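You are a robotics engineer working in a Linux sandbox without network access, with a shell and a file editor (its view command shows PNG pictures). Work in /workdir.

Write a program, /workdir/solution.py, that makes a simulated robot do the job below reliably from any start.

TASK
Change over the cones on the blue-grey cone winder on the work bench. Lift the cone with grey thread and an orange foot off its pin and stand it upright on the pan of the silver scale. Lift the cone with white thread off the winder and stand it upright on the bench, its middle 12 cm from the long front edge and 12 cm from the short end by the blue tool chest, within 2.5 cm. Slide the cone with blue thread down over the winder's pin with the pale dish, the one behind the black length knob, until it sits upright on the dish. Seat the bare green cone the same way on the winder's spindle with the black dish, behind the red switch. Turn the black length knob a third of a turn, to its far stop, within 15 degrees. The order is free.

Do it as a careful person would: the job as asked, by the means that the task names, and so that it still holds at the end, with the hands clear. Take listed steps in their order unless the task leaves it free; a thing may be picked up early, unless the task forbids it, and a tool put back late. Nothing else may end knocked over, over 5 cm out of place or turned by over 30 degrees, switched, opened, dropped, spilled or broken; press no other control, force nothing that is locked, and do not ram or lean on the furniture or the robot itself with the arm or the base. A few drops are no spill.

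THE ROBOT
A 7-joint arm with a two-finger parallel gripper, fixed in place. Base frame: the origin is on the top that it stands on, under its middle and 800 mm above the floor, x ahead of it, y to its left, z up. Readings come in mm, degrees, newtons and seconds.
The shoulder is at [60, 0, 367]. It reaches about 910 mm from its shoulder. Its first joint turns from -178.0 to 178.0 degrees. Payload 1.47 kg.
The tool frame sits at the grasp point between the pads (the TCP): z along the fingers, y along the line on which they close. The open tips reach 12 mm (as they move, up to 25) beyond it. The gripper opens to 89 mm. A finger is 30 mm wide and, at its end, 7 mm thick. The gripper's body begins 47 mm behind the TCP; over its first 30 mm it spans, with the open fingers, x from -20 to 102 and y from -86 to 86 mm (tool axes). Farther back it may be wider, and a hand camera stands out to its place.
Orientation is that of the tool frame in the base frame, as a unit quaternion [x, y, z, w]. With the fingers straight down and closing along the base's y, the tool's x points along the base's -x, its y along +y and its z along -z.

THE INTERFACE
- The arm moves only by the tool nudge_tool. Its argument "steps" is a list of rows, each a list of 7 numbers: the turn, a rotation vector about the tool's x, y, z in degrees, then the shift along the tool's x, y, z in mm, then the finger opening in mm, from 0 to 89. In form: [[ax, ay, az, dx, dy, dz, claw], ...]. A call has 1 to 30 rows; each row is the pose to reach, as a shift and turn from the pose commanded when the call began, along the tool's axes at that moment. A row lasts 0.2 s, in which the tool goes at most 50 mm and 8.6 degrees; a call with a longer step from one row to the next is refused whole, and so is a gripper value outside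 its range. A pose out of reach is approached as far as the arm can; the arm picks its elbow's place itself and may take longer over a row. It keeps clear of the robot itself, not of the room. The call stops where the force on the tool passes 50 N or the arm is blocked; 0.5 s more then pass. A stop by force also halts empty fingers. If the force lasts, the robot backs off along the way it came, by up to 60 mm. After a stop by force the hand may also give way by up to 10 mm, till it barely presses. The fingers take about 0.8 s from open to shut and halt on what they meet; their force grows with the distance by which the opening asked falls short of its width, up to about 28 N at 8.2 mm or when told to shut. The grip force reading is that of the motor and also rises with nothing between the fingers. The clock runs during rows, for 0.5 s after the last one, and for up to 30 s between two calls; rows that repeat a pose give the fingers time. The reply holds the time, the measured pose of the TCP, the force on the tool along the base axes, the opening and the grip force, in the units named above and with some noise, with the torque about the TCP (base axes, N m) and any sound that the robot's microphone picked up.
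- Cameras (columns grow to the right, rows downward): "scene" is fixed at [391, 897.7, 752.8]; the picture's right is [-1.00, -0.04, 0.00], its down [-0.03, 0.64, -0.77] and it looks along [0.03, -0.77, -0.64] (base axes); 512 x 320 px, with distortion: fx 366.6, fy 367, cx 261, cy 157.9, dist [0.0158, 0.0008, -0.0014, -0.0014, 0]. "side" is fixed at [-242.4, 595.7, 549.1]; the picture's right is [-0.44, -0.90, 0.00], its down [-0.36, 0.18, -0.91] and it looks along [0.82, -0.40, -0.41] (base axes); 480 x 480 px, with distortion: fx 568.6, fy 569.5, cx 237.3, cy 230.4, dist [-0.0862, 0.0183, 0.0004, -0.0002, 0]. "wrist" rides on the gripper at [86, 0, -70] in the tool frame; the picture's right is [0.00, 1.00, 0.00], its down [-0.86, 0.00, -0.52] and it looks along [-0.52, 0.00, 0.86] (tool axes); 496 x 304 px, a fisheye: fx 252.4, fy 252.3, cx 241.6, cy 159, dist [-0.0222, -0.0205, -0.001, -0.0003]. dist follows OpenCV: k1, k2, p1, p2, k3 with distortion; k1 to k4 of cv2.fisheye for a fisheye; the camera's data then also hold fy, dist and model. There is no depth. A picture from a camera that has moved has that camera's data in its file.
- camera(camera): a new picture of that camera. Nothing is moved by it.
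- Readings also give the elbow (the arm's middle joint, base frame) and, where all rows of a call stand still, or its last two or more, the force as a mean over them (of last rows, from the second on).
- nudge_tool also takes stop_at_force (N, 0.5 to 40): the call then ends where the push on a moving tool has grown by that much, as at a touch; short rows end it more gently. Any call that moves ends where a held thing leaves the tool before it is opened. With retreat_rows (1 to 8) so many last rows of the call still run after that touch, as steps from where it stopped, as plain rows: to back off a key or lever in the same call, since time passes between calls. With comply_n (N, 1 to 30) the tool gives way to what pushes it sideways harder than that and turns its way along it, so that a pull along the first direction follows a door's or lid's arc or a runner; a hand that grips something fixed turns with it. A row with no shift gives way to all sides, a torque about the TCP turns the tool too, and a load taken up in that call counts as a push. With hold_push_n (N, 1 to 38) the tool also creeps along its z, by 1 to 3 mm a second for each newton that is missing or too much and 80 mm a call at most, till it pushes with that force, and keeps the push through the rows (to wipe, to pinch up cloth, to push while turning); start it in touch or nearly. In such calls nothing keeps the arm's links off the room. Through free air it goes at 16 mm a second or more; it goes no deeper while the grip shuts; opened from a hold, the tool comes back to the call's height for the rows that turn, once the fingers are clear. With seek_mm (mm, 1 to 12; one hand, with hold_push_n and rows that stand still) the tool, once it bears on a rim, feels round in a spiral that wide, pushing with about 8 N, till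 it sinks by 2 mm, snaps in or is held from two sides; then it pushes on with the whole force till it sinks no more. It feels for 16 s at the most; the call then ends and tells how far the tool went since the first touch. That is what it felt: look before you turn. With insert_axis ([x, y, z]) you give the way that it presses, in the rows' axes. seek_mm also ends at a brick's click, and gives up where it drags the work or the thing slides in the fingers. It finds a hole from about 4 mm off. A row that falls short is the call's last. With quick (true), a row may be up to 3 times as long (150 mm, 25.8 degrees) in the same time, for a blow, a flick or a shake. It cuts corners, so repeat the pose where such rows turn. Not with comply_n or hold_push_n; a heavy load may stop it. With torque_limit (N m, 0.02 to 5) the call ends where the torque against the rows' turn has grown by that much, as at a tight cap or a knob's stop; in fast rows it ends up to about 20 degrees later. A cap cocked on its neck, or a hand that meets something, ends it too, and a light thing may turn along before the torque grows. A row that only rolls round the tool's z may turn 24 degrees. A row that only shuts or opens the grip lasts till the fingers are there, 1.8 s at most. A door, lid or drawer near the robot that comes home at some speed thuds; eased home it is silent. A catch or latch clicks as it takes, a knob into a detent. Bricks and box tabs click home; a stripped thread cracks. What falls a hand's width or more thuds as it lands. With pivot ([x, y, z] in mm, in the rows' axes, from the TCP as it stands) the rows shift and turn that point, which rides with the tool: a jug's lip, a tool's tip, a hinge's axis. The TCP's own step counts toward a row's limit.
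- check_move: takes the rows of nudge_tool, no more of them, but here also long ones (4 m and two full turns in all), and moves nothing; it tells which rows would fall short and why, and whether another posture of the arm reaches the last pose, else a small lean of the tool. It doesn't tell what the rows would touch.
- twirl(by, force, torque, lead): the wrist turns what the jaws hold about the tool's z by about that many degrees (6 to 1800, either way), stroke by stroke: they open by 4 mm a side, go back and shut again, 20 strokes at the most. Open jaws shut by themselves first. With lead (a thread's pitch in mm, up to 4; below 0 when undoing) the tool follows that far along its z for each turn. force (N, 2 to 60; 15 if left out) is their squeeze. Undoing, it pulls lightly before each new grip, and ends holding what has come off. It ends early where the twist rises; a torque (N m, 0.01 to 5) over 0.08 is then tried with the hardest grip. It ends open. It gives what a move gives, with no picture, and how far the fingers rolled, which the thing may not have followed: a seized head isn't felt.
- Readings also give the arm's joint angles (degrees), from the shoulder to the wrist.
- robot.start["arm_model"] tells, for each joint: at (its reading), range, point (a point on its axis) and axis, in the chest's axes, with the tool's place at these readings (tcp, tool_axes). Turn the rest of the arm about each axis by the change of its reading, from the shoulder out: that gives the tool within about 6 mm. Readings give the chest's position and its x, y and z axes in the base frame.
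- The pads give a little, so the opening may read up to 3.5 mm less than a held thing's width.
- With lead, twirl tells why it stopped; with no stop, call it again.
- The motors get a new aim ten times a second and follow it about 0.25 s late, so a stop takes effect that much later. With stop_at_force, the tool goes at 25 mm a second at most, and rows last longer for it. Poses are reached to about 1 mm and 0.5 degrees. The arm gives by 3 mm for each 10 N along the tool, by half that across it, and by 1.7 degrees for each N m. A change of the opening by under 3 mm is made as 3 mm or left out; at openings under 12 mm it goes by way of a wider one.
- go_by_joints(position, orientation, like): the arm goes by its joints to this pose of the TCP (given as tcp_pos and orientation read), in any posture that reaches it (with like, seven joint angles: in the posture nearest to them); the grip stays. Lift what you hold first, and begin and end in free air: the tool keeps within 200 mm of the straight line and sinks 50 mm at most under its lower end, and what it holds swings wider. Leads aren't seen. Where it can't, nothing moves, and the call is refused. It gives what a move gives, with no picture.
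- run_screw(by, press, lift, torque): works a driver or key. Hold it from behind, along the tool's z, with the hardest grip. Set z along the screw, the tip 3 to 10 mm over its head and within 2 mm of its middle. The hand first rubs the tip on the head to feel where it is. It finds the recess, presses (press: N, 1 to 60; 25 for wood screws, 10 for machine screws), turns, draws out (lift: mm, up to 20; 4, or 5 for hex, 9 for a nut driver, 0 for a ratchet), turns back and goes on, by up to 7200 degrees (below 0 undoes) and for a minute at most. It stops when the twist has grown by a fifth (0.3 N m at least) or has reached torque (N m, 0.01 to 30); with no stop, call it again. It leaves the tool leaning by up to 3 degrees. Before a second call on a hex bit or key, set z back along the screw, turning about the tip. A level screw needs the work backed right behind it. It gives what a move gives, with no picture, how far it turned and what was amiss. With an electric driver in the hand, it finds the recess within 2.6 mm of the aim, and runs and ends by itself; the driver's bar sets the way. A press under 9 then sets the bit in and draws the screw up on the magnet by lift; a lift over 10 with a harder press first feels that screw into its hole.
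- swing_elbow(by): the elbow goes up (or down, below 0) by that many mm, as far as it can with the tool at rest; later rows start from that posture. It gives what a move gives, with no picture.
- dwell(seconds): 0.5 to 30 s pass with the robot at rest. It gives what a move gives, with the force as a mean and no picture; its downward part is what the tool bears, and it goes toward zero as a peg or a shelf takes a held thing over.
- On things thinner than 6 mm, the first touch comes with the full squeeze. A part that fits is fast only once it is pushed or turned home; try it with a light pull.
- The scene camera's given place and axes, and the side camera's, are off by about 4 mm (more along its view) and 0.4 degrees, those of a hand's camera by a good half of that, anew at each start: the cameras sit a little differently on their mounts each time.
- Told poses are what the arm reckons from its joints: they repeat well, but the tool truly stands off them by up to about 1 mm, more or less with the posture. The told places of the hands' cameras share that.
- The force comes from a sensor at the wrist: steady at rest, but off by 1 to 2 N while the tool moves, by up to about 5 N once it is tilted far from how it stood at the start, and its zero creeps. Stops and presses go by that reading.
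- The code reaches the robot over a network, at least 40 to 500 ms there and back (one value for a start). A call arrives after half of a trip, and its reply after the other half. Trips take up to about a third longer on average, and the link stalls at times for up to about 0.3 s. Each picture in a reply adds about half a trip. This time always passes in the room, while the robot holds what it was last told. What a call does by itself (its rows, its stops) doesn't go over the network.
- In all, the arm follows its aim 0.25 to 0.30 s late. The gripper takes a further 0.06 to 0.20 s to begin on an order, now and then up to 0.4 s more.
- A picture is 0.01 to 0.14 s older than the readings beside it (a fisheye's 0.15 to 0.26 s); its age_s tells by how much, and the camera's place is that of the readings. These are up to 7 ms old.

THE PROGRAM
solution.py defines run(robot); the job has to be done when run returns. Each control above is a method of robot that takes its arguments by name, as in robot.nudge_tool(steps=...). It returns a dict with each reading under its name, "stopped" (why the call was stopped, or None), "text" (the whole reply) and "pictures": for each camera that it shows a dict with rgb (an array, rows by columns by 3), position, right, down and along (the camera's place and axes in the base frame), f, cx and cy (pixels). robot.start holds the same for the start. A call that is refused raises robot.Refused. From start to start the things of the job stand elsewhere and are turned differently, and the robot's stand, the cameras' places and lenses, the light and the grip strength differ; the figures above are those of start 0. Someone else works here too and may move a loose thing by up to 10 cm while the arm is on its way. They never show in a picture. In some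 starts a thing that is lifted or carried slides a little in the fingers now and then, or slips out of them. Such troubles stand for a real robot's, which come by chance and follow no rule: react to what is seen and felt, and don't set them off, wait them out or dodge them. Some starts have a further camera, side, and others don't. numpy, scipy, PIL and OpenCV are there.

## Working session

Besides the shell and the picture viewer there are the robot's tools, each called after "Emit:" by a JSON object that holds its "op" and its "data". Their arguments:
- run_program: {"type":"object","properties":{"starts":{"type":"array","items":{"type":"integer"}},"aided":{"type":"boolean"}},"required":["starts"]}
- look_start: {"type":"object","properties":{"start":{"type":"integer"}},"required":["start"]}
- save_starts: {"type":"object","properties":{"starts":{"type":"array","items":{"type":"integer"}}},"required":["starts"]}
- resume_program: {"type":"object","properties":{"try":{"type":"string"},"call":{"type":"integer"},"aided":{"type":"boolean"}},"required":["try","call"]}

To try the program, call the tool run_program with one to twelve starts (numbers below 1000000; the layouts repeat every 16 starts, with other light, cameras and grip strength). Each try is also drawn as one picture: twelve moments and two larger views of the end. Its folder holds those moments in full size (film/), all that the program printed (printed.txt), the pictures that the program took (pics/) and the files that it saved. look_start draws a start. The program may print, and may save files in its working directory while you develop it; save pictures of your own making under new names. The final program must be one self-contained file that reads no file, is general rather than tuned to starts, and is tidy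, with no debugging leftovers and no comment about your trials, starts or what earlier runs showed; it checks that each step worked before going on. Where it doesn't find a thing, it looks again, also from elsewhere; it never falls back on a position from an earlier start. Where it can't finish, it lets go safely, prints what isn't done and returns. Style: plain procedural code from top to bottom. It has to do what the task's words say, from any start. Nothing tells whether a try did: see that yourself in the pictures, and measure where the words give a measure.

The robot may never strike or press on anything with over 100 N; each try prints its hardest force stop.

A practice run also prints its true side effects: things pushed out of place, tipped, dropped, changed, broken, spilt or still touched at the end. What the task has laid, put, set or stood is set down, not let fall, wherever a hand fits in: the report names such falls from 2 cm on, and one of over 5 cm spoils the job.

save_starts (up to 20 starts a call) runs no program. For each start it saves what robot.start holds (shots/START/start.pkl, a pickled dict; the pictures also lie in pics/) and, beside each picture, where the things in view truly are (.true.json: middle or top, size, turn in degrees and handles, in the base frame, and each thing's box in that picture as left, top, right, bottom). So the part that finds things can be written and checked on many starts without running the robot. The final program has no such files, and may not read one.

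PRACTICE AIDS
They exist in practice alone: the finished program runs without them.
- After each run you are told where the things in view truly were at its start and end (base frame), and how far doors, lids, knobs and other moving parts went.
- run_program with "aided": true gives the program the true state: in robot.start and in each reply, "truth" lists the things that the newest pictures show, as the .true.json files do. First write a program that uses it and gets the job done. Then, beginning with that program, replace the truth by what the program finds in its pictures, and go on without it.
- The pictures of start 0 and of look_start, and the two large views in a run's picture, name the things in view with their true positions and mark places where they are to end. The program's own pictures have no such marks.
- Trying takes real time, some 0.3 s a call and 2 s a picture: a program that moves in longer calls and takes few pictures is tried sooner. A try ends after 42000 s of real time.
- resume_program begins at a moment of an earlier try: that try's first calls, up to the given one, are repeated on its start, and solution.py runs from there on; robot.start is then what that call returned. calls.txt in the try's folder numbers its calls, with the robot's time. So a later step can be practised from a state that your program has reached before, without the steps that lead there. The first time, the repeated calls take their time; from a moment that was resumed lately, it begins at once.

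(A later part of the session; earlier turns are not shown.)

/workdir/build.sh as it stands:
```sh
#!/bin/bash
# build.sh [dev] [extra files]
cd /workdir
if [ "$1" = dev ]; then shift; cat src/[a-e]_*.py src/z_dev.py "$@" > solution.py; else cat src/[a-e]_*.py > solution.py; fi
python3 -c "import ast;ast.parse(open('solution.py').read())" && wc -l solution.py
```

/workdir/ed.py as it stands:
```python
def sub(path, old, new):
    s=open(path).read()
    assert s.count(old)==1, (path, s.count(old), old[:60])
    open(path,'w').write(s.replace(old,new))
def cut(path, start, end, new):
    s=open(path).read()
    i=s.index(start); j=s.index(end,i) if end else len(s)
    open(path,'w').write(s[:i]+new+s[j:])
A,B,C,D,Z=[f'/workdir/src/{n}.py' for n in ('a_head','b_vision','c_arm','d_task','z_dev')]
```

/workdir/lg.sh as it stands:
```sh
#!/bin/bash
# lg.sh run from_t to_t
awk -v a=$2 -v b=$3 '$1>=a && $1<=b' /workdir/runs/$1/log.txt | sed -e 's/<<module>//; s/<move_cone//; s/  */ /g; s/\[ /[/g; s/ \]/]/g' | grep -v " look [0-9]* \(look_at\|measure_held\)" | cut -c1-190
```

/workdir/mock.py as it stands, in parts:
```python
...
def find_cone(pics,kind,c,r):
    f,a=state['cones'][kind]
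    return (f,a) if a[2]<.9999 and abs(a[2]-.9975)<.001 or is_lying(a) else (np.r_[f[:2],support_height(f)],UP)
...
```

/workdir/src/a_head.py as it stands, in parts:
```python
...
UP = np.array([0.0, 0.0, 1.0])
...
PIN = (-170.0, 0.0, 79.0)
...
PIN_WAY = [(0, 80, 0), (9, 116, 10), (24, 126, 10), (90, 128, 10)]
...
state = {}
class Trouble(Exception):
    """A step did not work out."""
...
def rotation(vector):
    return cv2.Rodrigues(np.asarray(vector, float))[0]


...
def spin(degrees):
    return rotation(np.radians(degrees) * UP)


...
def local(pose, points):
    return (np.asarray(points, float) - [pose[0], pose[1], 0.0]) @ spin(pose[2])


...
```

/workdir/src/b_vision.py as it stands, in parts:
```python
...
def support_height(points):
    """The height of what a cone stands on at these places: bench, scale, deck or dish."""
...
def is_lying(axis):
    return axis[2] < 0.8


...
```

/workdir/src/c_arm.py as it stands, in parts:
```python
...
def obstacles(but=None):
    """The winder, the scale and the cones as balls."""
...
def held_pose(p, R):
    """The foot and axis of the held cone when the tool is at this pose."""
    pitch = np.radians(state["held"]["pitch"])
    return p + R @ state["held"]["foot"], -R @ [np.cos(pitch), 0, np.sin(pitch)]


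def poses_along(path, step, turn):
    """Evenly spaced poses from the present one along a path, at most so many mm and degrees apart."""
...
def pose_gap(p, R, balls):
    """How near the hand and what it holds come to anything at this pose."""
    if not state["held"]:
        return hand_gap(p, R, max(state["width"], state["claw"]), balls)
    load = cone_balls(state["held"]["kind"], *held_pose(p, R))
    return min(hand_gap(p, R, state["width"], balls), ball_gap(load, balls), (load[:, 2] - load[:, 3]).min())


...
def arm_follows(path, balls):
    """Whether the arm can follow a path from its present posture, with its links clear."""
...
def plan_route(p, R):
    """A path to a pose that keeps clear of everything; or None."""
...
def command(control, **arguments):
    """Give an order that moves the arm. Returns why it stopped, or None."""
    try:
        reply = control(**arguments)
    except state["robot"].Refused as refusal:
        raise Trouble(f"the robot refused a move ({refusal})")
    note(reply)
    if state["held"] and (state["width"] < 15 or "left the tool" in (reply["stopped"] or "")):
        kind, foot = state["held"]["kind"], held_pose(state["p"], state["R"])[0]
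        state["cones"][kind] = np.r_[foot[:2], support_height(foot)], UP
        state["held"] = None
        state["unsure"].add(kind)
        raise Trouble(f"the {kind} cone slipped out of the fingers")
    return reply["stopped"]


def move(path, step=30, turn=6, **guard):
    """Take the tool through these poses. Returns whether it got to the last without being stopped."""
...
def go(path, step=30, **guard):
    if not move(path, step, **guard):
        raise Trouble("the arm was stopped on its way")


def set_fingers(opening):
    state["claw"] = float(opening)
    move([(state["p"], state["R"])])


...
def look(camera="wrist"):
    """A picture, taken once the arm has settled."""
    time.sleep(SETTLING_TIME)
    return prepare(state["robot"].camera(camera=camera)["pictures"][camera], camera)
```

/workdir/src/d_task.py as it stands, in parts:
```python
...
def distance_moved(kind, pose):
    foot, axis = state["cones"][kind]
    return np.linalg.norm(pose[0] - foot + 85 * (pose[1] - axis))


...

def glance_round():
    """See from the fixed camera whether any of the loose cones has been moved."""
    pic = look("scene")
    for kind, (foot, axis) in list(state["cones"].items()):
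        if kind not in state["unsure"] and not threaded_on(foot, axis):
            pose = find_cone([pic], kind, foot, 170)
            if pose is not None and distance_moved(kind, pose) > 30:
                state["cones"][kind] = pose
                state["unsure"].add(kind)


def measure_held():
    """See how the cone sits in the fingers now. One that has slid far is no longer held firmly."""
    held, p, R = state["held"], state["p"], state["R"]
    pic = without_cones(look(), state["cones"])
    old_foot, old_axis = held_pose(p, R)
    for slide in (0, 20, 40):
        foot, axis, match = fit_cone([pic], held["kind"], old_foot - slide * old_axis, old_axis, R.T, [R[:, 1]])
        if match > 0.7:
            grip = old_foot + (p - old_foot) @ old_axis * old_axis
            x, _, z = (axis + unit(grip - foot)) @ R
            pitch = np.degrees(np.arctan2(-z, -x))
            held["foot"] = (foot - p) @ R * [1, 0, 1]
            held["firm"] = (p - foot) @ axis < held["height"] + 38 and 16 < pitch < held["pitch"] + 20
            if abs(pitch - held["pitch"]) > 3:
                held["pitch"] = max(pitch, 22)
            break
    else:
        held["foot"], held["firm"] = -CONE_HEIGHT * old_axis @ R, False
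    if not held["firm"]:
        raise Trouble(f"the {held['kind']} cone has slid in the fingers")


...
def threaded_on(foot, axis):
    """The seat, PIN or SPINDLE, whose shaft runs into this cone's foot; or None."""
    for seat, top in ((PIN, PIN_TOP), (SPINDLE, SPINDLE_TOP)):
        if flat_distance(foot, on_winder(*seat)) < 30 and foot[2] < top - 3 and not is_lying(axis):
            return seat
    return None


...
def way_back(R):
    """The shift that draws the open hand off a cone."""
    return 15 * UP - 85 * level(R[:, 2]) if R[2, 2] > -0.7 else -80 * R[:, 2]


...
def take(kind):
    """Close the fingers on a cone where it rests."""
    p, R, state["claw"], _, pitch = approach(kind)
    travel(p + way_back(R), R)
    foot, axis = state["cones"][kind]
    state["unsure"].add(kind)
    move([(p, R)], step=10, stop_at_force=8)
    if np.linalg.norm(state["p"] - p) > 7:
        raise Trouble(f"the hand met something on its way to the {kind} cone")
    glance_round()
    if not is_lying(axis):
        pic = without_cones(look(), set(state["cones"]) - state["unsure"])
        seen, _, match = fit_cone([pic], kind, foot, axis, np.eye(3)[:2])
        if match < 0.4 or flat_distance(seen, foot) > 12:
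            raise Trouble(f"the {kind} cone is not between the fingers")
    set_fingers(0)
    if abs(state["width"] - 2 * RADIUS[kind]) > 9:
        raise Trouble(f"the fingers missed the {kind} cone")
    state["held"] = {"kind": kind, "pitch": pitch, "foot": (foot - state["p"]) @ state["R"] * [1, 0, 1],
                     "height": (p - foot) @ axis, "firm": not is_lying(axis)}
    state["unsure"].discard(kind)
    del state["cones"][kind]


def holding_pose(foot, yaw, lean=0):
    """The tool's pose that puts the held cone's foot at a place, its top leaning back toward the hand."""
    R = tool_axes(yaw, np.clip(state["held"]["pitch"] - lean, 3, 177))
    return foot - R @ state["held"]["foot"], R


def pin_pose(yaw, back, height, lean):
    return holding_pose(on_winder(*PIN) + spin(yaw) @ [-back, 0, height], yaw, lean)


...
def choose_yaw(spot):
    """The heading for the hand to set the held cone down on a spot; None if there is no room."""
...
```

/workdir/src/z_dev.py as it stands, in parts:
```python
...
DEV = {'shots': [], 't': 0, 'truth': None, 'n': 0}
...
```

```bash
cd /workdir && python3 - <<'E'
exec(open('ed.py').read())
cut(D,'def glance_round():','def measure_held','''def glance_round(kinds):
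    """See from the fixed camera whether any of these cones has been set elsewhere."""
    pic = look("scene")
    for kind in kinds:
        foot, axis = state["cones"][kind]
        if not threaded_on(foot, axis):
            pose = find_cone([pic], kind, foot, 170)
            if pose is not None and not is_lying(pose[1]) and distance_moved(kind, pose) > 30:
                state["cones"][kind] = pose
                state["unsure"].add(kind)


''')
sub(D,'''    state["unsure"].add(kind)
    move([(p, R)], step=10, stop_at_force=8)
    if np.linalg.norm(state["p"] - p) > 7:
        raise Trouble(f"the hand met something on its way to the {kind} cone")
    glance_round()
''','''    move([(p, R)], step=10, stop_at_force=8)
    glance_round(set(state["cones"]) - state["unsure"] - {kind})
    state["unsure"].add(kind)
    if np.linalg.norm(state["p"] - p) > 7:
        raise Trouble(f"the hand met something on its way to the {kind} cone")
''')
E
cat > src/x_tip.py <<'E'

# ---- DEV: tip a carried cone over once
_put, _run = put, run
def run(robot):
    DEV['rng'] = np.random.default_rng(int(abs(robot.start['pictures']['scene']['position'][0]) * 1000) + 7)
    DEV['victim'] = DEV['rng'].choice(['grey', 'white', 'green', 'blue']); DEV['tipped'] = False
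    _run(robot)
def put(spot):
    kind = state['held']['kind']
    if kind != DEV['victim'] or DEV['tipped']: return _put(spot)
    DEV['tipped'] = True; rng = DEV['rng']
    yaw = choose_yaw(spot); seat = threaded_on(spot, UP)
    target = pin_pose(yaw, *PIN_WAY[3]) if seat == PIN else holding_pose(spot + (141 if seat else 35) * UP, yaw)
    poses = poses_along(plan_route(*target), 20, 5)
    n = max(1, int(len(poses) * rng.uniform(.15, .85)))
    go(poses[:n])
    p, R = state['p'], state['R']
    for _ in range(30):
        R2 = rotation(np.radians(rng.uniform(28, 40)) * (spin(rng.uniform(0, 360)) @ [1, 0, 0])) @ R
        if pose_gap(p + 15 * UP, R2, obstacles()) > 5 and arm_follows([(p + 15 * UP, R2)], obstacles()): break
    go([(p + 15 * UP, R2)])
    foot = held_pose(state['p'], state['R'])[0]
    state['cones'][kind] = np.r_[foot[:2], support_height(foot)], UP
    state['held'] = None; state['unsure'].add(kind)
    set_fingers(89); time.sleep(1)
    go([(state['p'] + way_back(state['R']), state['R'])]); set_fingers(0)
    raise Trouble(f'TEST: {kind} tipped at {np.round(local(state["winder"], foot))}')
E
./build.sh dev src/x_tip.py
```

```text
1585 solution.py
```

Emit:
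{"op": "run_program", "data": {"starts": [109,110,1,2,3,8,9,12], "aided": true}}

```text
start 109: the program ran to its end; ended at 228 s after 144 calls; force stops 0; side effects: none; picture: runs/009_start109/film.png
truly, at the start (base frame, mm): wound bobbin cone middle [629.0, 99.0, 169.0], turned -135.0 degrees; bench scale pan top [296.0, 157.0, 18.0], turned -135.0 degrees; thread cone middle [750.0, 219.0, 163.0], turned -135.0 degrees; work bench top top [120.0, 21.0, 0.0], turned -135.0 degrees; thread cone middle [467.0, 382.0, 84.0], turned -135.0 degrees; winder supply pin top [750.0, 219.0, 79.0], turned -135.0 degrees; empty cone middle [331.0, 351.0, 84.0], turned 33.0 degrees; winder spindle seat top [629.0, 99.0, 85.0], turned -135.0 degrees; winder length dial middle [675.0, 315.0, 88.0], turned to 0.0 degrees (shut 0.0, open 120.0); bench scale tare button middle [183.0, 192.0, 19.0], slid to -0.0 (shut 0.0, open 2.0); bench scale middle [283.0, 170.0, 9.0], turned -135.0 degrees
truly, at the end (base frame, mm): wound bobbin cone middle [297.0, 157.0, 102.0], turned -112.0 degrees; bench scale pan top [296.0, 157.0, 18.0], turned -135.0 degrees; thread cone middle [487.0, 543.0, 84.0], turned -26.0 degrees; work bench top top [120.0, 21.0, 0.0], turned -135.0 degrees; thread cone middle [750.0, 220.0, 163.0], turned -161.0 degrees; winder supply pin top [750.0, 219.0, 79.0], turned -135.0 degrees; empty cone middle [630.0, 100.0, 169.0], turned -6.0 degrees; winder spindle seat top [629.0, 99.0, 85.0], turned -135.0 degrees; winder length dial middle [675.0, 315.0, 88.0], turned to 120.0 degrees (shut 0.0, open 120.0); winder switch middle [527.0, 166.0, 88.0], turned to 0.0 degrees (shut 0.0, open 60.0); bench scale middle [283.0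, 170.0, 9.0], turned -135.0 degrees
truly, parts that move: winder length dial turns from 0 (shut) to 120 (open) degrees: 0 at the start, 0 to 120 on the way, 120 at the end; bench scale tare button slides from 0 (shut) to 2 (open) mm: -0 at the start, -0 to -0 on the way, -0 at the end; winder switch turns from 0 (shut) to 60 (open) degrees: 0 at the start, 0 to 0 on the way, 0 at the end; gauge plunger slides from 0 (shut) to 50 (open) mm: 49.8 at the start, 49.8 to 49.8 on the way, 49.8 at the end; thickness gauge needle turns from -5 (shut) to 305 (open) degrees: 298.8 at the start, 298.8 to 298.8 on the way, 298.8 at the end; winder spindle turns from 0 (shut) to 360 (open) degrees: 0 at the start, -0.9 to 0 on the way, -0.9 at the end; bench power switch turns from 0 (shut) to 90 (open) degrees: 90 at the start, 90 to 90 on the way, 90 at the end
Trouble: TEST: white tipped at [-197. -356.  100.].
The cones are changed over and the length knob is at its stop.

start 110: the program ran to its end; ended at 666 s after 351 calls; force stops 0; side effects: cone was dragged, not carried; thread cone was let fall 5 cm into its place; picture: runs/009_start110/film.png
truly, at the start (base frame, mm): wound bobbin cone middle [629.0, 99.0, 169.0], turned -135.0 degrees; bench scale pan top [296.0, 157.0, 18.0], turned -135.0 degrees; thread cone middle [728.0, 168.0, 162.0], turned 151.0 degrees; work bench top top [120.0, 21.0, 0.0], turned -135.0 degrees; thread cone middle [467.0, 382.0, 84.0], turned -135.0 degrees; winder supply pin top [749.0, 219.0, 79.0], turned -135.0 degrees; empty cone middle [310.0, 405.0, 84.0], turned -173.0 degrees; winder spindle seat top [629.0, 99.0, 85.0], turned -135.0 degrees; winder length dial middle [675.0, 315.0, 88.0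], turned to 0.0 degrees (shut 0.0, open 120.0); winder switch middle [527.0, 166.0, 88.0], turned to 0.0 degrees (shut 0.0, open 60.0); gauge plunger middle [290.0, -78.0, 183.0], slid to 49.8 (shut 0.0, open 50.0); thickness gauge needle middle [264.0, -56.0, 135.0], turned to 298.8 degrees (shut -5.0, open 305.0); winder spindle middle [629.0, 99.0, 98.0], turned to 0.0 degrees (shut 0.0, open 360.0); bench scale middle [283.0, 170.0, 9.0], turned -135.0 degrees; bench scale tare button middle [183.0, 192.0, 19.0], slid to -0.0 (shut 0.0, open 2.0)
truly, at the end (base frame, mm): wound bobbin cone middle [296.0, 157.0, 102.0], turned -111.0 degrees; bench scale pan top [296.0, 157.0, 18.0], turned -135.0 degrees; thread cone middle [687.0, 158.0, 165.0], turned -178.0 degrees; work bench top top [120.0, 21.0, 0.0], turned -135.0 degrees; thread cone middle [755.0, 226.0, 163.0], turned 125.0 degrees; winder supply pin top [749.0, 219.0, 79.0], turned -135.0 degrees; empty cone middle [629.0, 99.0, 169.0], turned 160.0 degrees; winder spindle seat top [629.0, 99.0, 85.0], turned -135.0 degrees; winder length dial middle [675.0, 315.0, 88.0], turned to 120.0 degrees (shut 0.0, open 120.0); winder switch middle [527.0, 166.0, 88.0], turned to 0.0 degrees (shut 0.0, open 60.0); bench scale middle [283.0, 170.0, 9.0], turned -135.0 degrees
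truly, parts that move: winder length dial turns from 0 (shut) to 120 (open) degrees: 0 at the start, 0 to 120 on the way, 120 at the end; winder switch turns from 0 (shut) to 60 (open) degrees: 0 at the start, 0 to 0 on the way, 0 at the end; gauge plunger slides from 0 (shut) to 50 (open) mm: 49.8 at the start, 49.8 to 49.8 on the way, 49.8 at the end; thickness gauge needle turns from -5 (shut) to 305 (open) degrees: 298.8 at the start, 298.8 to 298.8 on the way, 298.8 at the end; winder spindle turns from 0 (shut) to 360 (open) degrees: 0 at the start, 0 to 5.7 on the way, 5.5 at the end; bench scale tare button slides from 0 (shut) to 2 (open) mm: -0 at the start, -0 to -0 on the way, -0 at the end; bench power switch turns from 0 (shut) to 90 (open) degrees: 90 at the start, 90 to 90 on the way, 90 at the end
Trouble: the white cone is not where it was.
Trouble: the white cone is not where it was.
Trouble: the white cone is not where it was.
Trouble: the white cone is not where it was.
Trouble: the white cone is not where it was.
Trouble: there is no room for the hand.
Trouble: there is no room for the hand.
Trouble: there is no room for the hand.
Trouble: there is no room for the hand.
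Trouble: the green cone slipped out of the fingers.
Trouble: the blue cone slipped out of the fingers.
Trouble: the blue cone has slid in the fingers.
Trouble: the blue cone would not go down onto its place.
Trouble: the blue cone is not between the fingers.
Trouble: the blue cone would not go down onto its place.
Not done: white cone.

start 1: the program ran to its end; ended at 235 s after 122 calls; force stops 0; side effects: stock cone tipped; stock cone was dropped, not set down; thread cone was let fall 13 cm into its place; picture: runs/009_start1/film.png
truly, at the start (base frame, mm): wound bobbin cone middle [629.0, 99.0, 169.0], turned -135.0 degrees; bench scale pan top [296.0, 157.0, 18.0], turned -135.0 degrees; thread cone middle [749.0, 219.0, 163.0], turned -135.0 degrees; work bench top top [120.0, 21.0, 0.0], turned -135.0 degrees; thread cone middle [457.0, 409.0, 84.0], turned 50.0 degrees; winder supply pin top [749.0, 219.0, 79.0], turned -135.0 degrees; empty cone middle [304.0, 375.0, 84.0], turned -135.0 degrees; winder spindle seat top [629.0, 99.0, 85.0], turned -135.0 degrees; winder length dial middle [675.0, 315.0, 88.0], turned to 0.0 degrees (shut 0.0, open 120.0); gauge plunger middle [290.0, -78.0, 183.0], slid to 49.8 (shut 0.0, open 50.0); bench power switch middle [545.0, -276.0, 144.0], turned to 90.0 degrees (shut 0.0, open 90.0); winder switch middle [527.0, 166.0, 88.0], turned to 0.0 degrees (shut 0.0, open 60.0); winder spindle middle [629.0, 99.0, 98.0], turned to 0.0 degrees (shut 0.0, open 360.0); winder plug middle [600.0, -175.0, 70.0], turned -135.0 degrees
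truly, at the end (base frame, mm): wound bobbin cone middle [297.0, 158.0, 102.0], turned -113.0 degrees; bench scale pan top [296.0, 157.0, 18.0], turned -135.0 degrees; thread cone middle [489.0, 544.0, 84.0], turned -110.0 degrees; work bench top top [120.0, 21.0, 0.0], turned -135.0 degrees; thread cone middle [580.0, 558.0, 34.0], turned -38.0 degrees; winder supply pin top [749.0, 219.0, 79.0], turned -135.0 degrees; empty cone middle [630.0, 100.0, 169.0], turned 174.0 degrees; winder spindle seat top [629.0, 99.0, 85.0], turned -135.0 degrees; winder length dial middle [675.0, 315.0, 88.0], turned to 120.0 degrees (shut 0.0, open 120.0); winder switch middle [527.0, 166.0, 88.0], turned to 0.0 degrees (shut 0.0, open 60.0); bench scale middle [283.0, 170.0, 9.0], turned -135.0 degrees
truly, parts that move: winder length dial turns from 0 (shut) to 120 (open) degrees: 0 at the start, 0 to 120 on the way, 120 at the end; gauge plunger slides from 0 (shut) to 50 (open) mm: 49.8 at the start, 49.8 to 49.8 on the way, 49.8 at the end; bench power switch turns from 0 (shut) to 90 (open) degrees: 90 at the start, 90 to 90 on the way, 90 at the end; winder switch turns from 0 (shut) to 60 (open) degrees: 0 at the start, 0 to 0 on the way, 0 at the end; winder spindle turns from 0 (shut) to 360 (open) degrees: 0 at the start, -1.5 to 0 on the way, -1.5 at the end; thickness gauge needle turns from -5 (shut) to 305 (open) degrees: 298.8 at the start, 298.8 to 298.8 on the way, 298.8 at the end; bench scale tare button slides from 0 (shut) to 2 (open) mm: -0 at the start, -0 to -0 on the way, -0 at the end
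Trouble: TEST: blue tipped at [-146. -297.  122.].
Trouble: there is no room to take the blue cone.
Trouble: there is no room to take the blue cone.
Trouble: there is no room to take the blue cone.
Trouble: there is no room to take the blue cone.
Trouble: there is no room to take the blue cone.
Trouble: there is no room to take the blue cone.
Trouble: there is no room to take the blue cone.
Trouble: there is no room to take the blue cone.
Not done: blue cone.

start 2: the program ran to its end; ended at 356 s after 175 calls; force stops 0; side effects: cone tipped; picture: runs/009_start2/film.png
truly, at the start (base frame, mm): wound bobbin cone middle [629.0, 99.0, 169.0], turned -135.0 degrees; bench scale pan top [296.0, 157.0, 18.0], turned -135.0 degrees; thread cone middle [749.0, 219.0, 163.0], turned -135.0 degrees; work bench top top [120.0, 21.0, 0.0], turned -135.0 degrees; thread cone middle [435.0, 426.0, 84.0], turned -52.0 degrees; winder supply pin top [749.0, 219.0, 79.0], turned -135.0 degrees; empty cone middle [304.0, 375.0, 84.0], turned -135.0 degrees; winder spindle seat top [629.0, 99.0, 85.0], turned -135.0 degrees; winder length dial middle [675.0, 315.0, 88.0], turned to 0.0 degrees (shut 0.0, open 120.0); winder switch middle [527.0, 166.0, 88.0], turned to 0.0 degrees (shut 0.0, open 60.0); gauge plunger middle [290.0, -78.0, 183.0], slid to 49.8 (shut 0.0, open 50.0)
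truly, at the end (base frame, mm): wound bobbin cone middle [381.0, 256.0, 84.0], turned -110.0 degrees; bench scale pan top [296.0, 157.0, 18.0], turned -135.0 degrees; thread cone middle [689.0, 507.0, 32.0], turned -83.0 degrees; work bench top top [120.0, 21.0, 0.0], turned -135.0 degrees; thread cone middle [749.0, 217.0, 163.0], turned -84.0 degrees; winder supply pin top [749.0, 219.0, 79.0], turned -135.0 degrees; empty cone middle [630.0, 98.0, 169.0], turned 175.0 degrees; winder spindle seat top [629.0, 99.0, 85.0], turned -135.0 degrees; winder length dial middle [675.0, 315.0, 88.0], turned to 120.0 degrees (shut 0.0, open 120.0); winder switch middle [527.0, 166.0, 88.0], turned to 0.0 degrees (shut 0.0, open 60.0); bench scale middle [283.0, 170.0, 9.0], turned -135.0 degrees
truly, parts that move: winder length dial turns from 0 (shut) to 120 (open) degrees: 0 at the start, 0 to 120 on the way, 120 at the end; winder switch turns from 0 (shut) to 60 (open) degrees: 0 at the start, 0 to 0 on the way, 0 at the end; gauge plunger slides from 0 (shut) to 50 (open) mm: 49.8 at the start, 49.8 to 49.8 on the way, 49.8 at the end; thickness gauge needle turns from -5 (shut) to 305 (open) degrees: 298.8 at the start, 298.8 to 298.8 on the way, 298.8 at the end; bench scale tare button slides from 0 (shut) to 2 (open) mm: -0 at the start, -0 to -0 on the way, -0 at the end; winder spindle turns from 0 (shut) to 360 (open) degrees: 0 at the start, 0 to 1 on the way, 0.9 at the end; bench power switch turns from 0 (shut) to 90 (open) degrees: 90 at the start, 90 to 90 on the way, 90 at the end
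Trouble: TEST: grey tipped at [ 162. -188.  143.].
Trouble: the white cone slipped out of the fingers.
Trouble: the grey cone slipped out of the fingers.
Trouble: there is no room to take the white cone.
Trouble: there is no room to take the white cone.
Trouble: there is no clear way for the hand.
Trouble: there is no clear way for the hand.
Trouble: there is no clear way for the hand.
Trouble: there is no clear way for the hand.
Trouble: there is no room to take the white cone.
Trouble: there is no room to take the white cone.
Trouble: there is no room to take the white cone.
Trouble: there is no room to take the white cone.
Trouble: there is no clear way for the hand.
Trouble: there is no clear way for the hand.
Trouble: there is no room to take the white cone.
Trouble: there is no room to take the white cone.
Not done: grey cone, white cone.

start 3: the program ran to its end; ended at 289 s after 169 calls; force stops 0; side effects: none; picture: runs/009_start3/film.png
truly, at the start (base frame, mm): wound bobbin cone middle [665.0, 64.0, 169.0], turned -135.0 degrees; bench scale pan top [331.0, 122.0, 18.0], turned -135.0 degrees; thread cone middle [785.0, 184.0, 163.0], turned -135.0 degrees; work bench top top [156.0, -14.0, 0.0], turned -135.0 degrees; thread cone middle [523.0, 348.0, 84.0], turned 134.0 degrees; winder supply pin top [785.0, 184.0, 79.0], turned -135.0 degrees; empty cone middle [382.0, 321.0, 84.0], turned -119.0 degrees; winder spindle seat top [665.0, 64.0, 85.0], turned -135.0 degrees; winder length dial middle [711.0, 279.0, 88.0], turned to 0.0 degrees (shut 0.0, open 120.0)
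truly, at the end (base frame, mm): wound bobbin cone middle [331.0, 121.0, 102.0], turned -117.0 degrees; bench scale pan top [331.0, 122.0, 18.0], turned -135.0 degrees; thread cone middle [522.0, 506.0, 84.0], turned -105.0 degrees; work bench top top [156.0, -14.0, 0.0], turned -135.0 degrees; thread cone middle [785.0, 182.0, 163.0], turned 148.0 degrees; winder supply pin top [785.0, 184.0, 79.0], turned -135.0 degrees; empty cone middle [664.0, 62.0, 169.0], turned 93.0 degrees; winder spindle seat top [665.0, 64.0, 85.0], turned -135.0 degrees; winder length dial middle [711.0, 279.0, 88.0], turned to 120.0 degrees (shut 0.0, open 120.0); winder switch middle [562.0, 131.0, 88.0], turned to 0.0 degrees (shut 0.0, open 60.0); bench scale middle [318.0, 134.0, 9.0], turned -135.0 degrees
truly, parts that move: winder length dial turns from 0 (shut) to 120 (open) degrees: 0 at the start, 0 to 120 on the way, 120 at the end; winder switch turns from 0 (shut) to 60 (open) degrees: 0 at the start, 0 to 0 on the way, 0 at the end; gauge plunger slides from 0 (shut) to 50 (open) mm: 49.8 at the start, 49.8 to 49.8 on the way, 49.8 at the end; thickness gauge needle turns from -5 (shut) to 305 (open) degrees: 298.8 at the start, 298.8 to 298.8 on the way, 298.8 at the end; bench scale tare button slides from 0 (shut) to 2 (open) mm: -0 at the start, -0 to -0 on the way, -0 at the end; winder spindle turns from 0 (shut) to 360 (open) degrees: 0 at the start, -0.4 to 0.4 on the way, 0.4 at the end; bench power switch turns from 0 (shut) to 90 (open) degrees: 90 at the start, 90 to 90 on the way, 90 at the end
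Trouble: TEST: green tipped at [  12. -152.  150.].
The cones are changed over and the length knob is at its stop.

start 8: the program ran to its end; ended at 375 s after 173 calls; force stops 0; side effects: none; picture: runs/009_start8/film.png
truly, at the start (base frame, mm): wound bobbin cone middle [629.0, 99.0, 169.0], turned -135.0 degrees; bench scale pan top [296.0, 157.0, 18.0], turned -135.0 degrees; thread cone middle [749.0, 219.0, 163.0], turned -135.0 degrees; work bench top top [120.0, 21.0, 0.0], turned -135.0 degrees; thread cone middle [411.0, 436.0, 84.0], turned 119.0 degrees; winder supply pin top [749.0, 219.0, 79.0], turned -135.0 degrees; empty cone middle [304.0, 375.0, 84.0], turned -135.0 degrees; winder spindle seat top [629.0, 99.0, 85.0], turned -135.0 degrees; winder length dial middle [675.0, 315.0, 88.0], turned to 0.0 degrees (shut 0.0, open 120.0); gauge plunger middle [290.0, -78.0, 183.0], slid to 49.8 (shut 0.0, open 50.0); winder switch middle [527.0, 166.0, 88.0], turned to 0.0 degrees (shut 0.0, open 60.0); winder spindle middle [629.0, 99.0, 98.0], turned to 0.0 degrees (shut 0.0, open 360.0); bench scale middle [283.0, 170.0, 9.0], turned -135.0 degrees; bench scale tare button middle [183.0, 192.0, 19.0], slid to -0.0 (shut 0.0, open 2.0)
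truly, at the end (base frame, mm): wound bobbin cone middle [297.0, 157.0, 102.0], turned -117.0 degrees; bench scale pan top [296.0, 157.0, 18.0], turned -135.0 degrees; thread cone middle [489.0, 543.0, 84.0], turned -140.0 degrees; work bench top top [120.0, 21.0, 0.0], turned -135.0 degrees; thread cone middle [750.0, 221.0, 163.0], turned 86.0 degrees; winder supply pin top [749.0, 219.0, 79.0], turned -135.0 degrees; empty cone middle [630.0, 100.0, 169.0], turned 172.0 degrees; winder spindle seat top [629.0, 99.0, 85.0], turned -135.0 degrees; winder length dial middle [675.0, 315.0, 88.0], turned to 120.0 degrees (shut 0.0, open 120.0); winder switch middle [527.0, 166.0, 88.0], turned to 0.0 degrees (shut 0.0, open 60.0); bench scale middle [283.0, 170.0, 9.0], turned -135.0 degrees
truly, parts that move: winder length dial turns from 0 (shut) to 120 (open) degrees: 0 at the start, 0 to 120 on the way, 120 at the end; gauge plunger slides from 0 (shut) to 50 (open) mm: 49.8 at the start, 49.8 to 49.8 on the way, 49.8 at the end; winder switch turns from 0 (shut) to 60 (open) degrees: 0 at the start, 0 to 0 on the way, 0 at the end; winder spindle turns from 0 (shut) to 360 (open) degrees: 0 at the start, -0.1 to 0 on the way, -0.1 at the end; bench scale tare button slides from 0 (shut) to 2 (open) mm: -0 at the start, -0 to -0 on the way, -0 at the end; thickness gauge needle turns from -5 (shut) to 305 (open) degrees: 298.8 at the start, 298.8 to 298.8 on the way, 298.8 at the end; bench power switch turns from 0 (shut) to 90 (open) degrees: 90 at the start, 90 to 90 on the way, 90 at the end
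Trouble: TEST: blue tipped at [ -91. -356.   99.].
The cones are changed over and the length knob is at its stop.

start 9: the program ran to its end; ended at 298 s after 169 calls; force stops 0; side effects: none; picture: runs/009_start9/film.png
truly, at the start (base frame, mm): wound bobbin cone middle [594.0, 64.0, 169.0], turned -135.0 degrees; bench scale pan top [260.0, 122.0, 18.0], turned -135.0 degrees; thread cone middle [714.0, 184.0, 163.0], turned -135.0 degrees; work bench top top [85.0, -14.0, 0.0], turned -135.0 degrees; thread cone middle [384.0, 385.0, 84.0], turned 48.0 degrees; winder supply pin top [714.0, 184.0, 79.0], turned -135.0 degrees; empty cone middle [269.0, 339.0, 84.0], turned -135.0 degrees; winder spindle seat top [594.0, 64.0, 85.0], turned -135.0 degrees; winder length dial middle [640.0, 279.0, 88.0], turned to 0.0 degrees (shut 0.0, open 120.0); gauge plunger middle [255.0, -113.0, 183.0], slid to 49.8 (shut 0.0, open 50.0); bench power switch middle [509.0, -311.0, 144.0], turned to 90.0 degrees (shut 0.0, open 90.0); winder plug middle [564.0, -211.0, 70.0], turned -135.0 degrees; cone winder cord middle [574.0, -112.0, 9.0]; winder spindle middle [594.0, 64.0, 98.0], turned to 0.0 degrees (shut 0.0, open 360.0); rubber stamp middle [318.0, -332.0, 39.0], turned -45.0 degrees; winder switch middle [491.0, 131.0, 88.0], turned to 0.0 degrees (shut 0.0, open 60.0)
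truly, at the end (base frame, mm): wound bobbin cone middle [262.0, 119.0, 102.0], turned -111.0 degrees; bench scale pan top [260.0, 122.0, 18.0], turned -135.0 degrees; thread cone middle [444.0, 509.0, 84.0], turned -121.0 degrees; thread cone middle [714.0, 183.0, 163.0], turned 127.0 degrees; winder supply pin top [714.0, 184.0, 79.0], turned -135.0 degrees; empty cone middle [595.0, 63.0, 169.0], turned 172.0 degrees; winder spindle seat top [594.0, 64.0, 85.0], turned -135.0 degrees; winder length dial middle [640.0, 279.0, 88.0], turned to 120.0 degrees (shut 0.0, open 120.0); winder switch middle [491.0, 131.0, 88.0], turned to 0.0 degrees (shut 0.0, open 60.0); bench scale middle [247.0, 134.0, 9.0], turned -135.0 degrees
truly, parts that move: winder length dial turns from 0 (shut) to 120 (open) degrees: 0 at the start, 0 to 120 on the way, 120 at the end; gauge plunger slides from 0 (shut) to 50 (open) mm: 49.8 at the start, 49.8 to 49.8 on the way, 49.8 at the end; bench power switch turns from 0 (shut) to 90 (open) degrees: 90 at the start, 90 to 90 on the way, 90 at the end; winder spindle turns from 0 (shut) to 360 (open) degrees: 0 at the start, -2.3 to 0 on the way, -1.2 at the end; winder switch turns from 0 (shut) to 60 (open) degrees: 0 at the start, 0 to 0 on the way, 0 at the end; thickness gauge needle turns from -5 (shut) to 305 (open) degrees: 298.8 at the start, 298.8 to 298.8 on the way, 298.8 at the end; bench scale tare button slides from 0 (shut) to 2 (open) mm: -0 at the start, -0 to -0 on the way, -0 at the end
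Trouble: TEST: blue tipped at [ -95. -195.  161.].
The cones are changed over and the length knob is at its stop.

start 12: the program ran to its end; ended at 284 s after 164 calls; force stops 0; side effects: none; picture: runs/009_start12/film.png
truly, at the start (base frame, mm): wound bobbin cone middle [594.0, 64.0, 169.0], turned -135.0 degrees; bench scale pan top [260.0, 122.0, 18.0], turned -135.0 degrees; thread cone middle [714.0, 184.0, 163.0], turned -135.0 degrees; work bench top top [85.0, -14.0, 0.0], turned -135.0 degrees; thread cone middle [458.0, 334.0, 84.0], turned -130.0 degrees; winder supply pin top [714.0, 184.0, 79.0], turned -135.0 degrees; empty cone middle [286.0, 319.0, 84.0], turned 141.0 degrees; winder spindle seat top [594.0, 64.0, 85.0], turned -135.0 degrees; winder length dial middle [640.0, 279.0, 88.0], turned to 0.0 degrees (shut 0.0, open 120.0); gauge plunger middle [255.0, -113.0, 183.0], slid to 49.8 (shut 0.0, open 50.0); bench power switch middle [509.0, -311.0, 144.0], turned to 90.0 degrees (shut 0.0, open 90.0); winder plug middle [564.0, -211.0, 70.0], turned -135.0 degrees; winder spindle middle [594.0, 64.0, 98.0], turned to 0.0 degrees (shut 0.0, open 360.0); cone winder cord middle [574.0, -112.0, 9.0]; rubber stamp middle [318.0, -332.0, 39.0], turned -45.0 degrees; winder switch middle [491.0, 131.0, 88.0], turned to 0.0 degrees (shut 0.0, open 60.0)
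truly, at the end (base frame, mm): wound bobbin cone middle [262.0, 121.0, 102.0], turned -111.0 degrees; bench scale pan top [260.0, 122.0, 18.0], turned -135.0 degrees; thread cone middle [453.0, 509.0, 84.0], turned -100.0 degrees; work bench top top [85.0, -14.0, 0.0], turned -135.0 degrees; thread cone middle [714.0, 184.0, 163.0], turned -152.0 degrees; winder supply pin top [714.0, 184.0, 79.0], turned -135.0 degrees; empty cone middle [593.0, 65.0, 169.0], turned 157.0 degrees; winder spindle seat top [594.0, 64.0, 85.0], turned -135.0 degrees; winder length dial middle [640.0, 279.0, 88.0], turned to 120.0 degrees (shut 0.0, open 120.0); winder switch middle [491.0, 131.0, 88.0], turned to 0.0 degrees (shut 0.0, open 60.0); bench scale middle [247.0, 134.0, 9.0], turned -135.0 degrees
truly, parts that move: winder length dial turns from 0 (shut) to 120 (open) degrees: 0 at the start, 0 to 120 on the way, 120 at the end; gauge plunger slides from 0 (shut) to 50 (open) mm: 49.8 at the start, 49.8 to 49.8 on the way, 49.8 at the end; bench power switch turns from 0 (shut) to 90 (open) degrees: 90 at the start, 90 to 90 on the way, 90 at the end; winder spindle turns from 0 (shut) to 360 (open) degrees: 0 at the start, -0.2 to 0 on the way, 0 at the end; winder switch turns from 0 (shut) to 60 (open) degrees: 0 at the start, 0 to 0 on the way, 0 at the end; thickness gauge needle turns from -5 (shut) to 305 (open) degrees: 298.8 at the start, 298.8 to 298.8 on the way, 298.8 at the end; bench scale tare button slides from 0 (shut) to 2 (open) mm: -0 at the start, -0 to -0 on the way, -0 at the end
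Trouble: TEST: green tipped at [ 57. -79. 199.].
The cones are changed over and the length knob is at its stop.
```

```bash
cd /workdir && ./lg.sh 009_start110 55 150 | cut -c1-210 | head -90
```

```text
 58.0 #25 travel<approach<take n 8 [-126.9 -82.5 305.6] yaw -49 pitch 65 F [-0.1, 0.1, 0.1] w 68.8 q [55 37 -36 80 -4 62 -103] 
 59.4 #26 raise_elbow<approach<take n 0 [-126.8 -82.5 305.7] yaw -49 pitch 65 F [0.1, 0.0, 0.3] w 68.8 q [51 36 -29 80 -9 62 -100] 
 59.4 find_cone ('white', 1, [0.67, 0.74, 0.88], '[-122.3 17.4 78.4] tilt 4.5 ERR [0.6 -1.7 0.2] true tilt 4') (0.5s)
 59.4 find_cone ('white', 1, [0.66, 0.74, 0.9], '[-122.5 18.1 77.] tilt 5.3 ERR [2. -3.3 -1.3] true tilt 4') (0.5s)
 59.4 best_pose yaw -49 pitch 39 z 177 open 69 gap 3.3 (0.3s)
 59.4 plan_route [[-125, -77, 277], [-118, -60, 192]] gap 34 (0.0s)
 64.6 #29 travel<approach<take n 5 [-117.7 -61.3 191.7] yaw -49 pitch 39 F [0.2, 0.1, 0.4] w 68.8 q [65 50 -42 94 -30 42 -70] 
 64.6 find_cone ('white', 1, [0.91, 0.91, 0.91], '[-122.7 17.2 79.] tilt 3.6 ERR [-0.5 0.2 0.9] true tilt 4') (0.9s)
 64.6 find_cone ('white', 1, [0.91, 0.91, 0.91], '[-122.7 20.6 78.3] tilt 3.2 ERR [0.2 -0.4 0.2] true tilt 4') (0.9s)
 64.6 find_cone ('white', 2, [0.51, 0.51, 0.84], None) (1.0s)
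 64.6 TROUBLE the white cone is not where it was
 64.6 next_step white (0.0s)
 64.6 plan_route [[-7, -73, 286], [98, -33, 380]] gap 35 (0.2s)
 73.3 #32 travel<look_from<search n 11 [97. -30.7 379.4] yaw -11 pitch 90 F [0.0, 0.0, 0.0] w 68.8 q [44 1 -38 107 1 72 -164] 
 73.3 #33 look 15 look_from<search
 73.3 plan_route [[76, -68, 380], [12, -181, 380]] gap 50 (0.0s)
 76.1 #34 travel<look_from<search n 5 [12.4 -182.7 380.] yaw -11 pitch 90 F [-0.4, -0.3, -0.1] w 68.8 q [52 1 -26 107 1 72 -143] 
 76.1 #35 look 16 look_from<search
 76.1 find_cone ('white', 2, [0.61, 0.77, 0.84], '[-119.8 18.2 78.4] tilt 3.1 ERR [-0.4 -2. 0.3] true tilt 4') (0.3s)
 76.1 next_step knob (0.0s)
 76.1 plan_route [[-27, -177, 364], [-145, -160, 316]] gap 50 (0.0s)
 80.2 #36 travel<turn_knob n 6 [-145.2 -159.8 316.5] yaw -45 pitch 90 F [0.0, -0.1, -0.3] w 30.0 q [47 39 -29 68 18 77 -115] 
 81.7 #37 raise_elbow<turn_knob n 0 [-145.1 -160. 316.8] yaw -45 pitch 90 F [-0.1, 0.0, -0.2] w 30.0 q [40 37 -16 68 10 76 -111] 
 83.8 #38 look_at_knob<turn_knob n 5 [-183.7 -119.2 186.] yaw -45 pitch 90 F [-0.4, 0.2, -0.4] w 30.0 q [34 55 -13 58 11 68 -112] 
 83.8 read_knob 2.0 (0.2s)
 86.1 #40 turn_knob<_run_code n 1 [-185. -121. 186.3] yaw -47 pitch 90 F [-0.3, 0.3, -0.5] w 30.0 q [34 56 -13 57 12 68 -111] 
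 90.7 #41 turn_knob<_run_code n 8 [-185.3 -119.4 114.2] yaw -47 pitch 90 F [0.0, 0.1, 0.1] w 30.0 q [33 61 -11 60 12 60 -111] 
 92.2 #42 set_fingers<turn_knob n 1 [-184.4 -119.4 114.3] yaw -47 pitch 90 F [-3.0, -1.7, 1.0] w 10.0 q [33 61 -11 60 11 60 -111] 
 93.9 #43 set_fingers<turn_knob n 1 [-185.6 -119.1 115.1] yaw -47 pitch 90 F [-0.3, 0.1, -0.2] w 14.0 q [33 61 -11 59 11 60 -111] 
100.9 #44 turn_knob<_run_code n 27 [-186.4 -119.4 115.6] yaw -179 pitch 90 F [2.7, 1.5, -0.1] w 17.2 q [44 65 -32 58 33 64 12] stopped in row 27: the torque grew by the amount asked; the 
102.6 #45 set_fingers<turn_knob n 1 [-186.4 -119.3 115.5] yaw -178 pitch 90 F [-0.3, -0.2, -0.3] w 29.5 q [44 65 -32 58 32 64 12] 
104.5 #46 turn_knob<_run_code n 5 [-184.2 -120.3 185.8] yaw -179 pitch 90 F [-0.2, -0.1, -0.2] w 29.5 q [44 59 -33 57 30 71 14] 
106.2 #47 look_at_knob<turn_knob n 3 [-185. -120.4 185.9] yaw -165 pitch 90 F [-0.3, 0.4, -0.4] w 29.5 q [43 59 -31 57 27 71 1] 
106.2 read_knob 122.0 (0.2s)
110.5 #49 turn_knob<_run_code n 11 [-184.7 -119.5 216.4] yaw -105 pitch 90 F [-0.2, -0.1, 0.1] w 29.5 q [38 55 -23 55 19 72 -56] 
113.5 #50 turn_knob<_run_code n 10 [-146. -160.6 316.] yaw -45 pitch 90 F [0.0, 0.2, -0.5] w 29.5 q [38 37 -13 68 8 76 -110] 
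113.5 next_step white (0.0s)
113.5 best_pose yaw -44 pitch 37 z 178 open 69 gap 2.5 (0.3s)
113.5 plan_route [[-139, -141, 314], [-117, -82, 308]] gap 50 (0.0s)
115.7 #51 travel<approach<take n 5 [-116.2 -82.2 308.3] yaw -44 pitch 65 F [-0.2, 0.4, 0.2] w 68.5 q [48 31 -25 86 -13 58 -102] 
115.7 find_cone ('white', 1, [0.87, 0.89, 0.9], '[-122.2 18.5 77.5] tilt 4.6 ERR [1.6 -2.7 -0.8] true tilt 4') (0.9s)
115.7 find_cone ('white', 1, [0.66, 0.75, 0.89], '[-122.2 18.5 77.3] tilt 4.6 ERR [1.6 -2.7 -0.9] true tilt 4') (0.5s)
115.7 best_pose yaw -49 pitch 38 z 177 open 69 gap 2.9 (0.3s)
115.7 plan_route [[-117, -77, 279], [-118, -61, 192]] gap 35 (0.0s)
121.2 #54 travel<approach<take n 5 [-119.3 -60.5 192.9] yaw -48 pitch 38 F [-0.1, -0.1, 0.7] w 68.5 q [63 49 -39 93 -34 43 -68] 
121.2 find_cone ('white', 1, [0.91, 0.91, 0.91], '[-122.8 18. 78.8] tilt 3.5 ERR [-0.1 -0.1 0.7] true tilt 4') (1.0s)
121.2 find_cone ('white', 1, [0.91, 0.91, 0.91], '[-123.1 16.6 79.3] tilt 3.8 ERR [0.3 0.4 1.1] true tilt 4') (0.9s)
121.2 find_cone ('white', 2, [0.51, 0.51, 0.84], None) (1.0s)
121.2 TROUBLE the white cone is not where it was
121.2 next_step white (0.0s)
121.2 plan_route [[-8, -74, 286], [96, -35, 380]] gap 36 (0.2s)
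129.2 #57 travel<look_from<search n 11 [96.1 -37.1 379.5] yaw -10 pitch 90 F [-0.4, -0.1, 0.2] w 68.5 q [42 0 -36 108 0 72 -163] 
129.2 #58 look 23 look_from<search
129.2 plan_route [[75, -74, 380], [11, -184, 380]] gap 50 (0.0s)
132.2 #59 travel<look_from<search n 5 [10.2 -184.1 379.2] yaw -11 pitch 90 F [0.0, 0.1, 0.0] w 68.5 q [51 2 -24 106 1 72 -143] 
132.2 #60 look 24 look_from<search
132.2 find_cone ('white', 2, [0.61, 0.78, 0.85], '[-120.3 18.1 77.6] tilt 3.5 ERR [0.9 -2. -0.6] true tilt 4') (0.3s)
132.2 next_step white (0.0s)
132.2 best_pose yaw -49 pitch 38 z 177 open 69 gap 1.6 (0.3s)
132.2 plan_route [[-24, -159, 361], [-127, -82, 308]] gap 50 (0.0s)
136.4 #61 travel<approach<take n 8 [-126.6 -80.1 306.5] yaw -49 pitch 65 F [-0.2, -0.4, -0.1] w 68.5 q [53 37 -33 80 -6 62 -102] 
137.8 #62 raise_elbow<approach<take n 0 [-126.6 -80.6 307.] yaw -49 pitch 65 F [-0.3, 0.0, 0.4] w 68.5 q [48 35 -25 80 -12 62 -99] 
137.8 find_cone ('white', 1, [0.64, 0.74, 0.89], '[-122.5 18.1 77.3] tilt 4.9 ERR [1.3 -2.6 -1.] true tilt 4') (0.1s)
137.8 find_cone ('white', 1, [0.64, 0.74, 0.89], '[-122.9 18.2 77.7] tilt 4.8 ERR [1.4 -2.2 -0.6] true tilt 4') (0.2s)
137.8 best_pose yaw -49 pitch 38 z 177 open 69 gap 3.1 (0.3s)
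137.8 plan_route [[-124, -76, 278], [-118, -61, 192]] gap 36 (0.0s)
142.2 #65 travel<approach<take n 5 [-118.2 -61.2 192.4] yaw -49 pitch 38 F [-0.5, 0.6, 0.6] w 68.5 q [63 48 -38 93 -36 43 -67] 
142.2 find_cone ('white', 1, [0.73, 0.77, 0.91], '[-122.7 15.7 79.1] tilt 4.4 ERR [-0.3 -0.1 0.9] true tilt 4') (1.0s)
142.2 find_cone ('white', 1, [0.9, 0.91, 0.91], '[-123.1 17.7 78.8] tilt 4.1 ERR [-0.1 -0.4 0.6] true tilt 4') (0.9s)
142.2 find_cone ('white', 2, [0.51, 0.51, 0.84], None) (1.0s)
142.2 TROUBLE the white cone is not where it was
142.2 next_step white (0.0s)
142.2 plan_route [[-7, -83, 286], [97, -35, 380]] gap 36 (0.2s)
```

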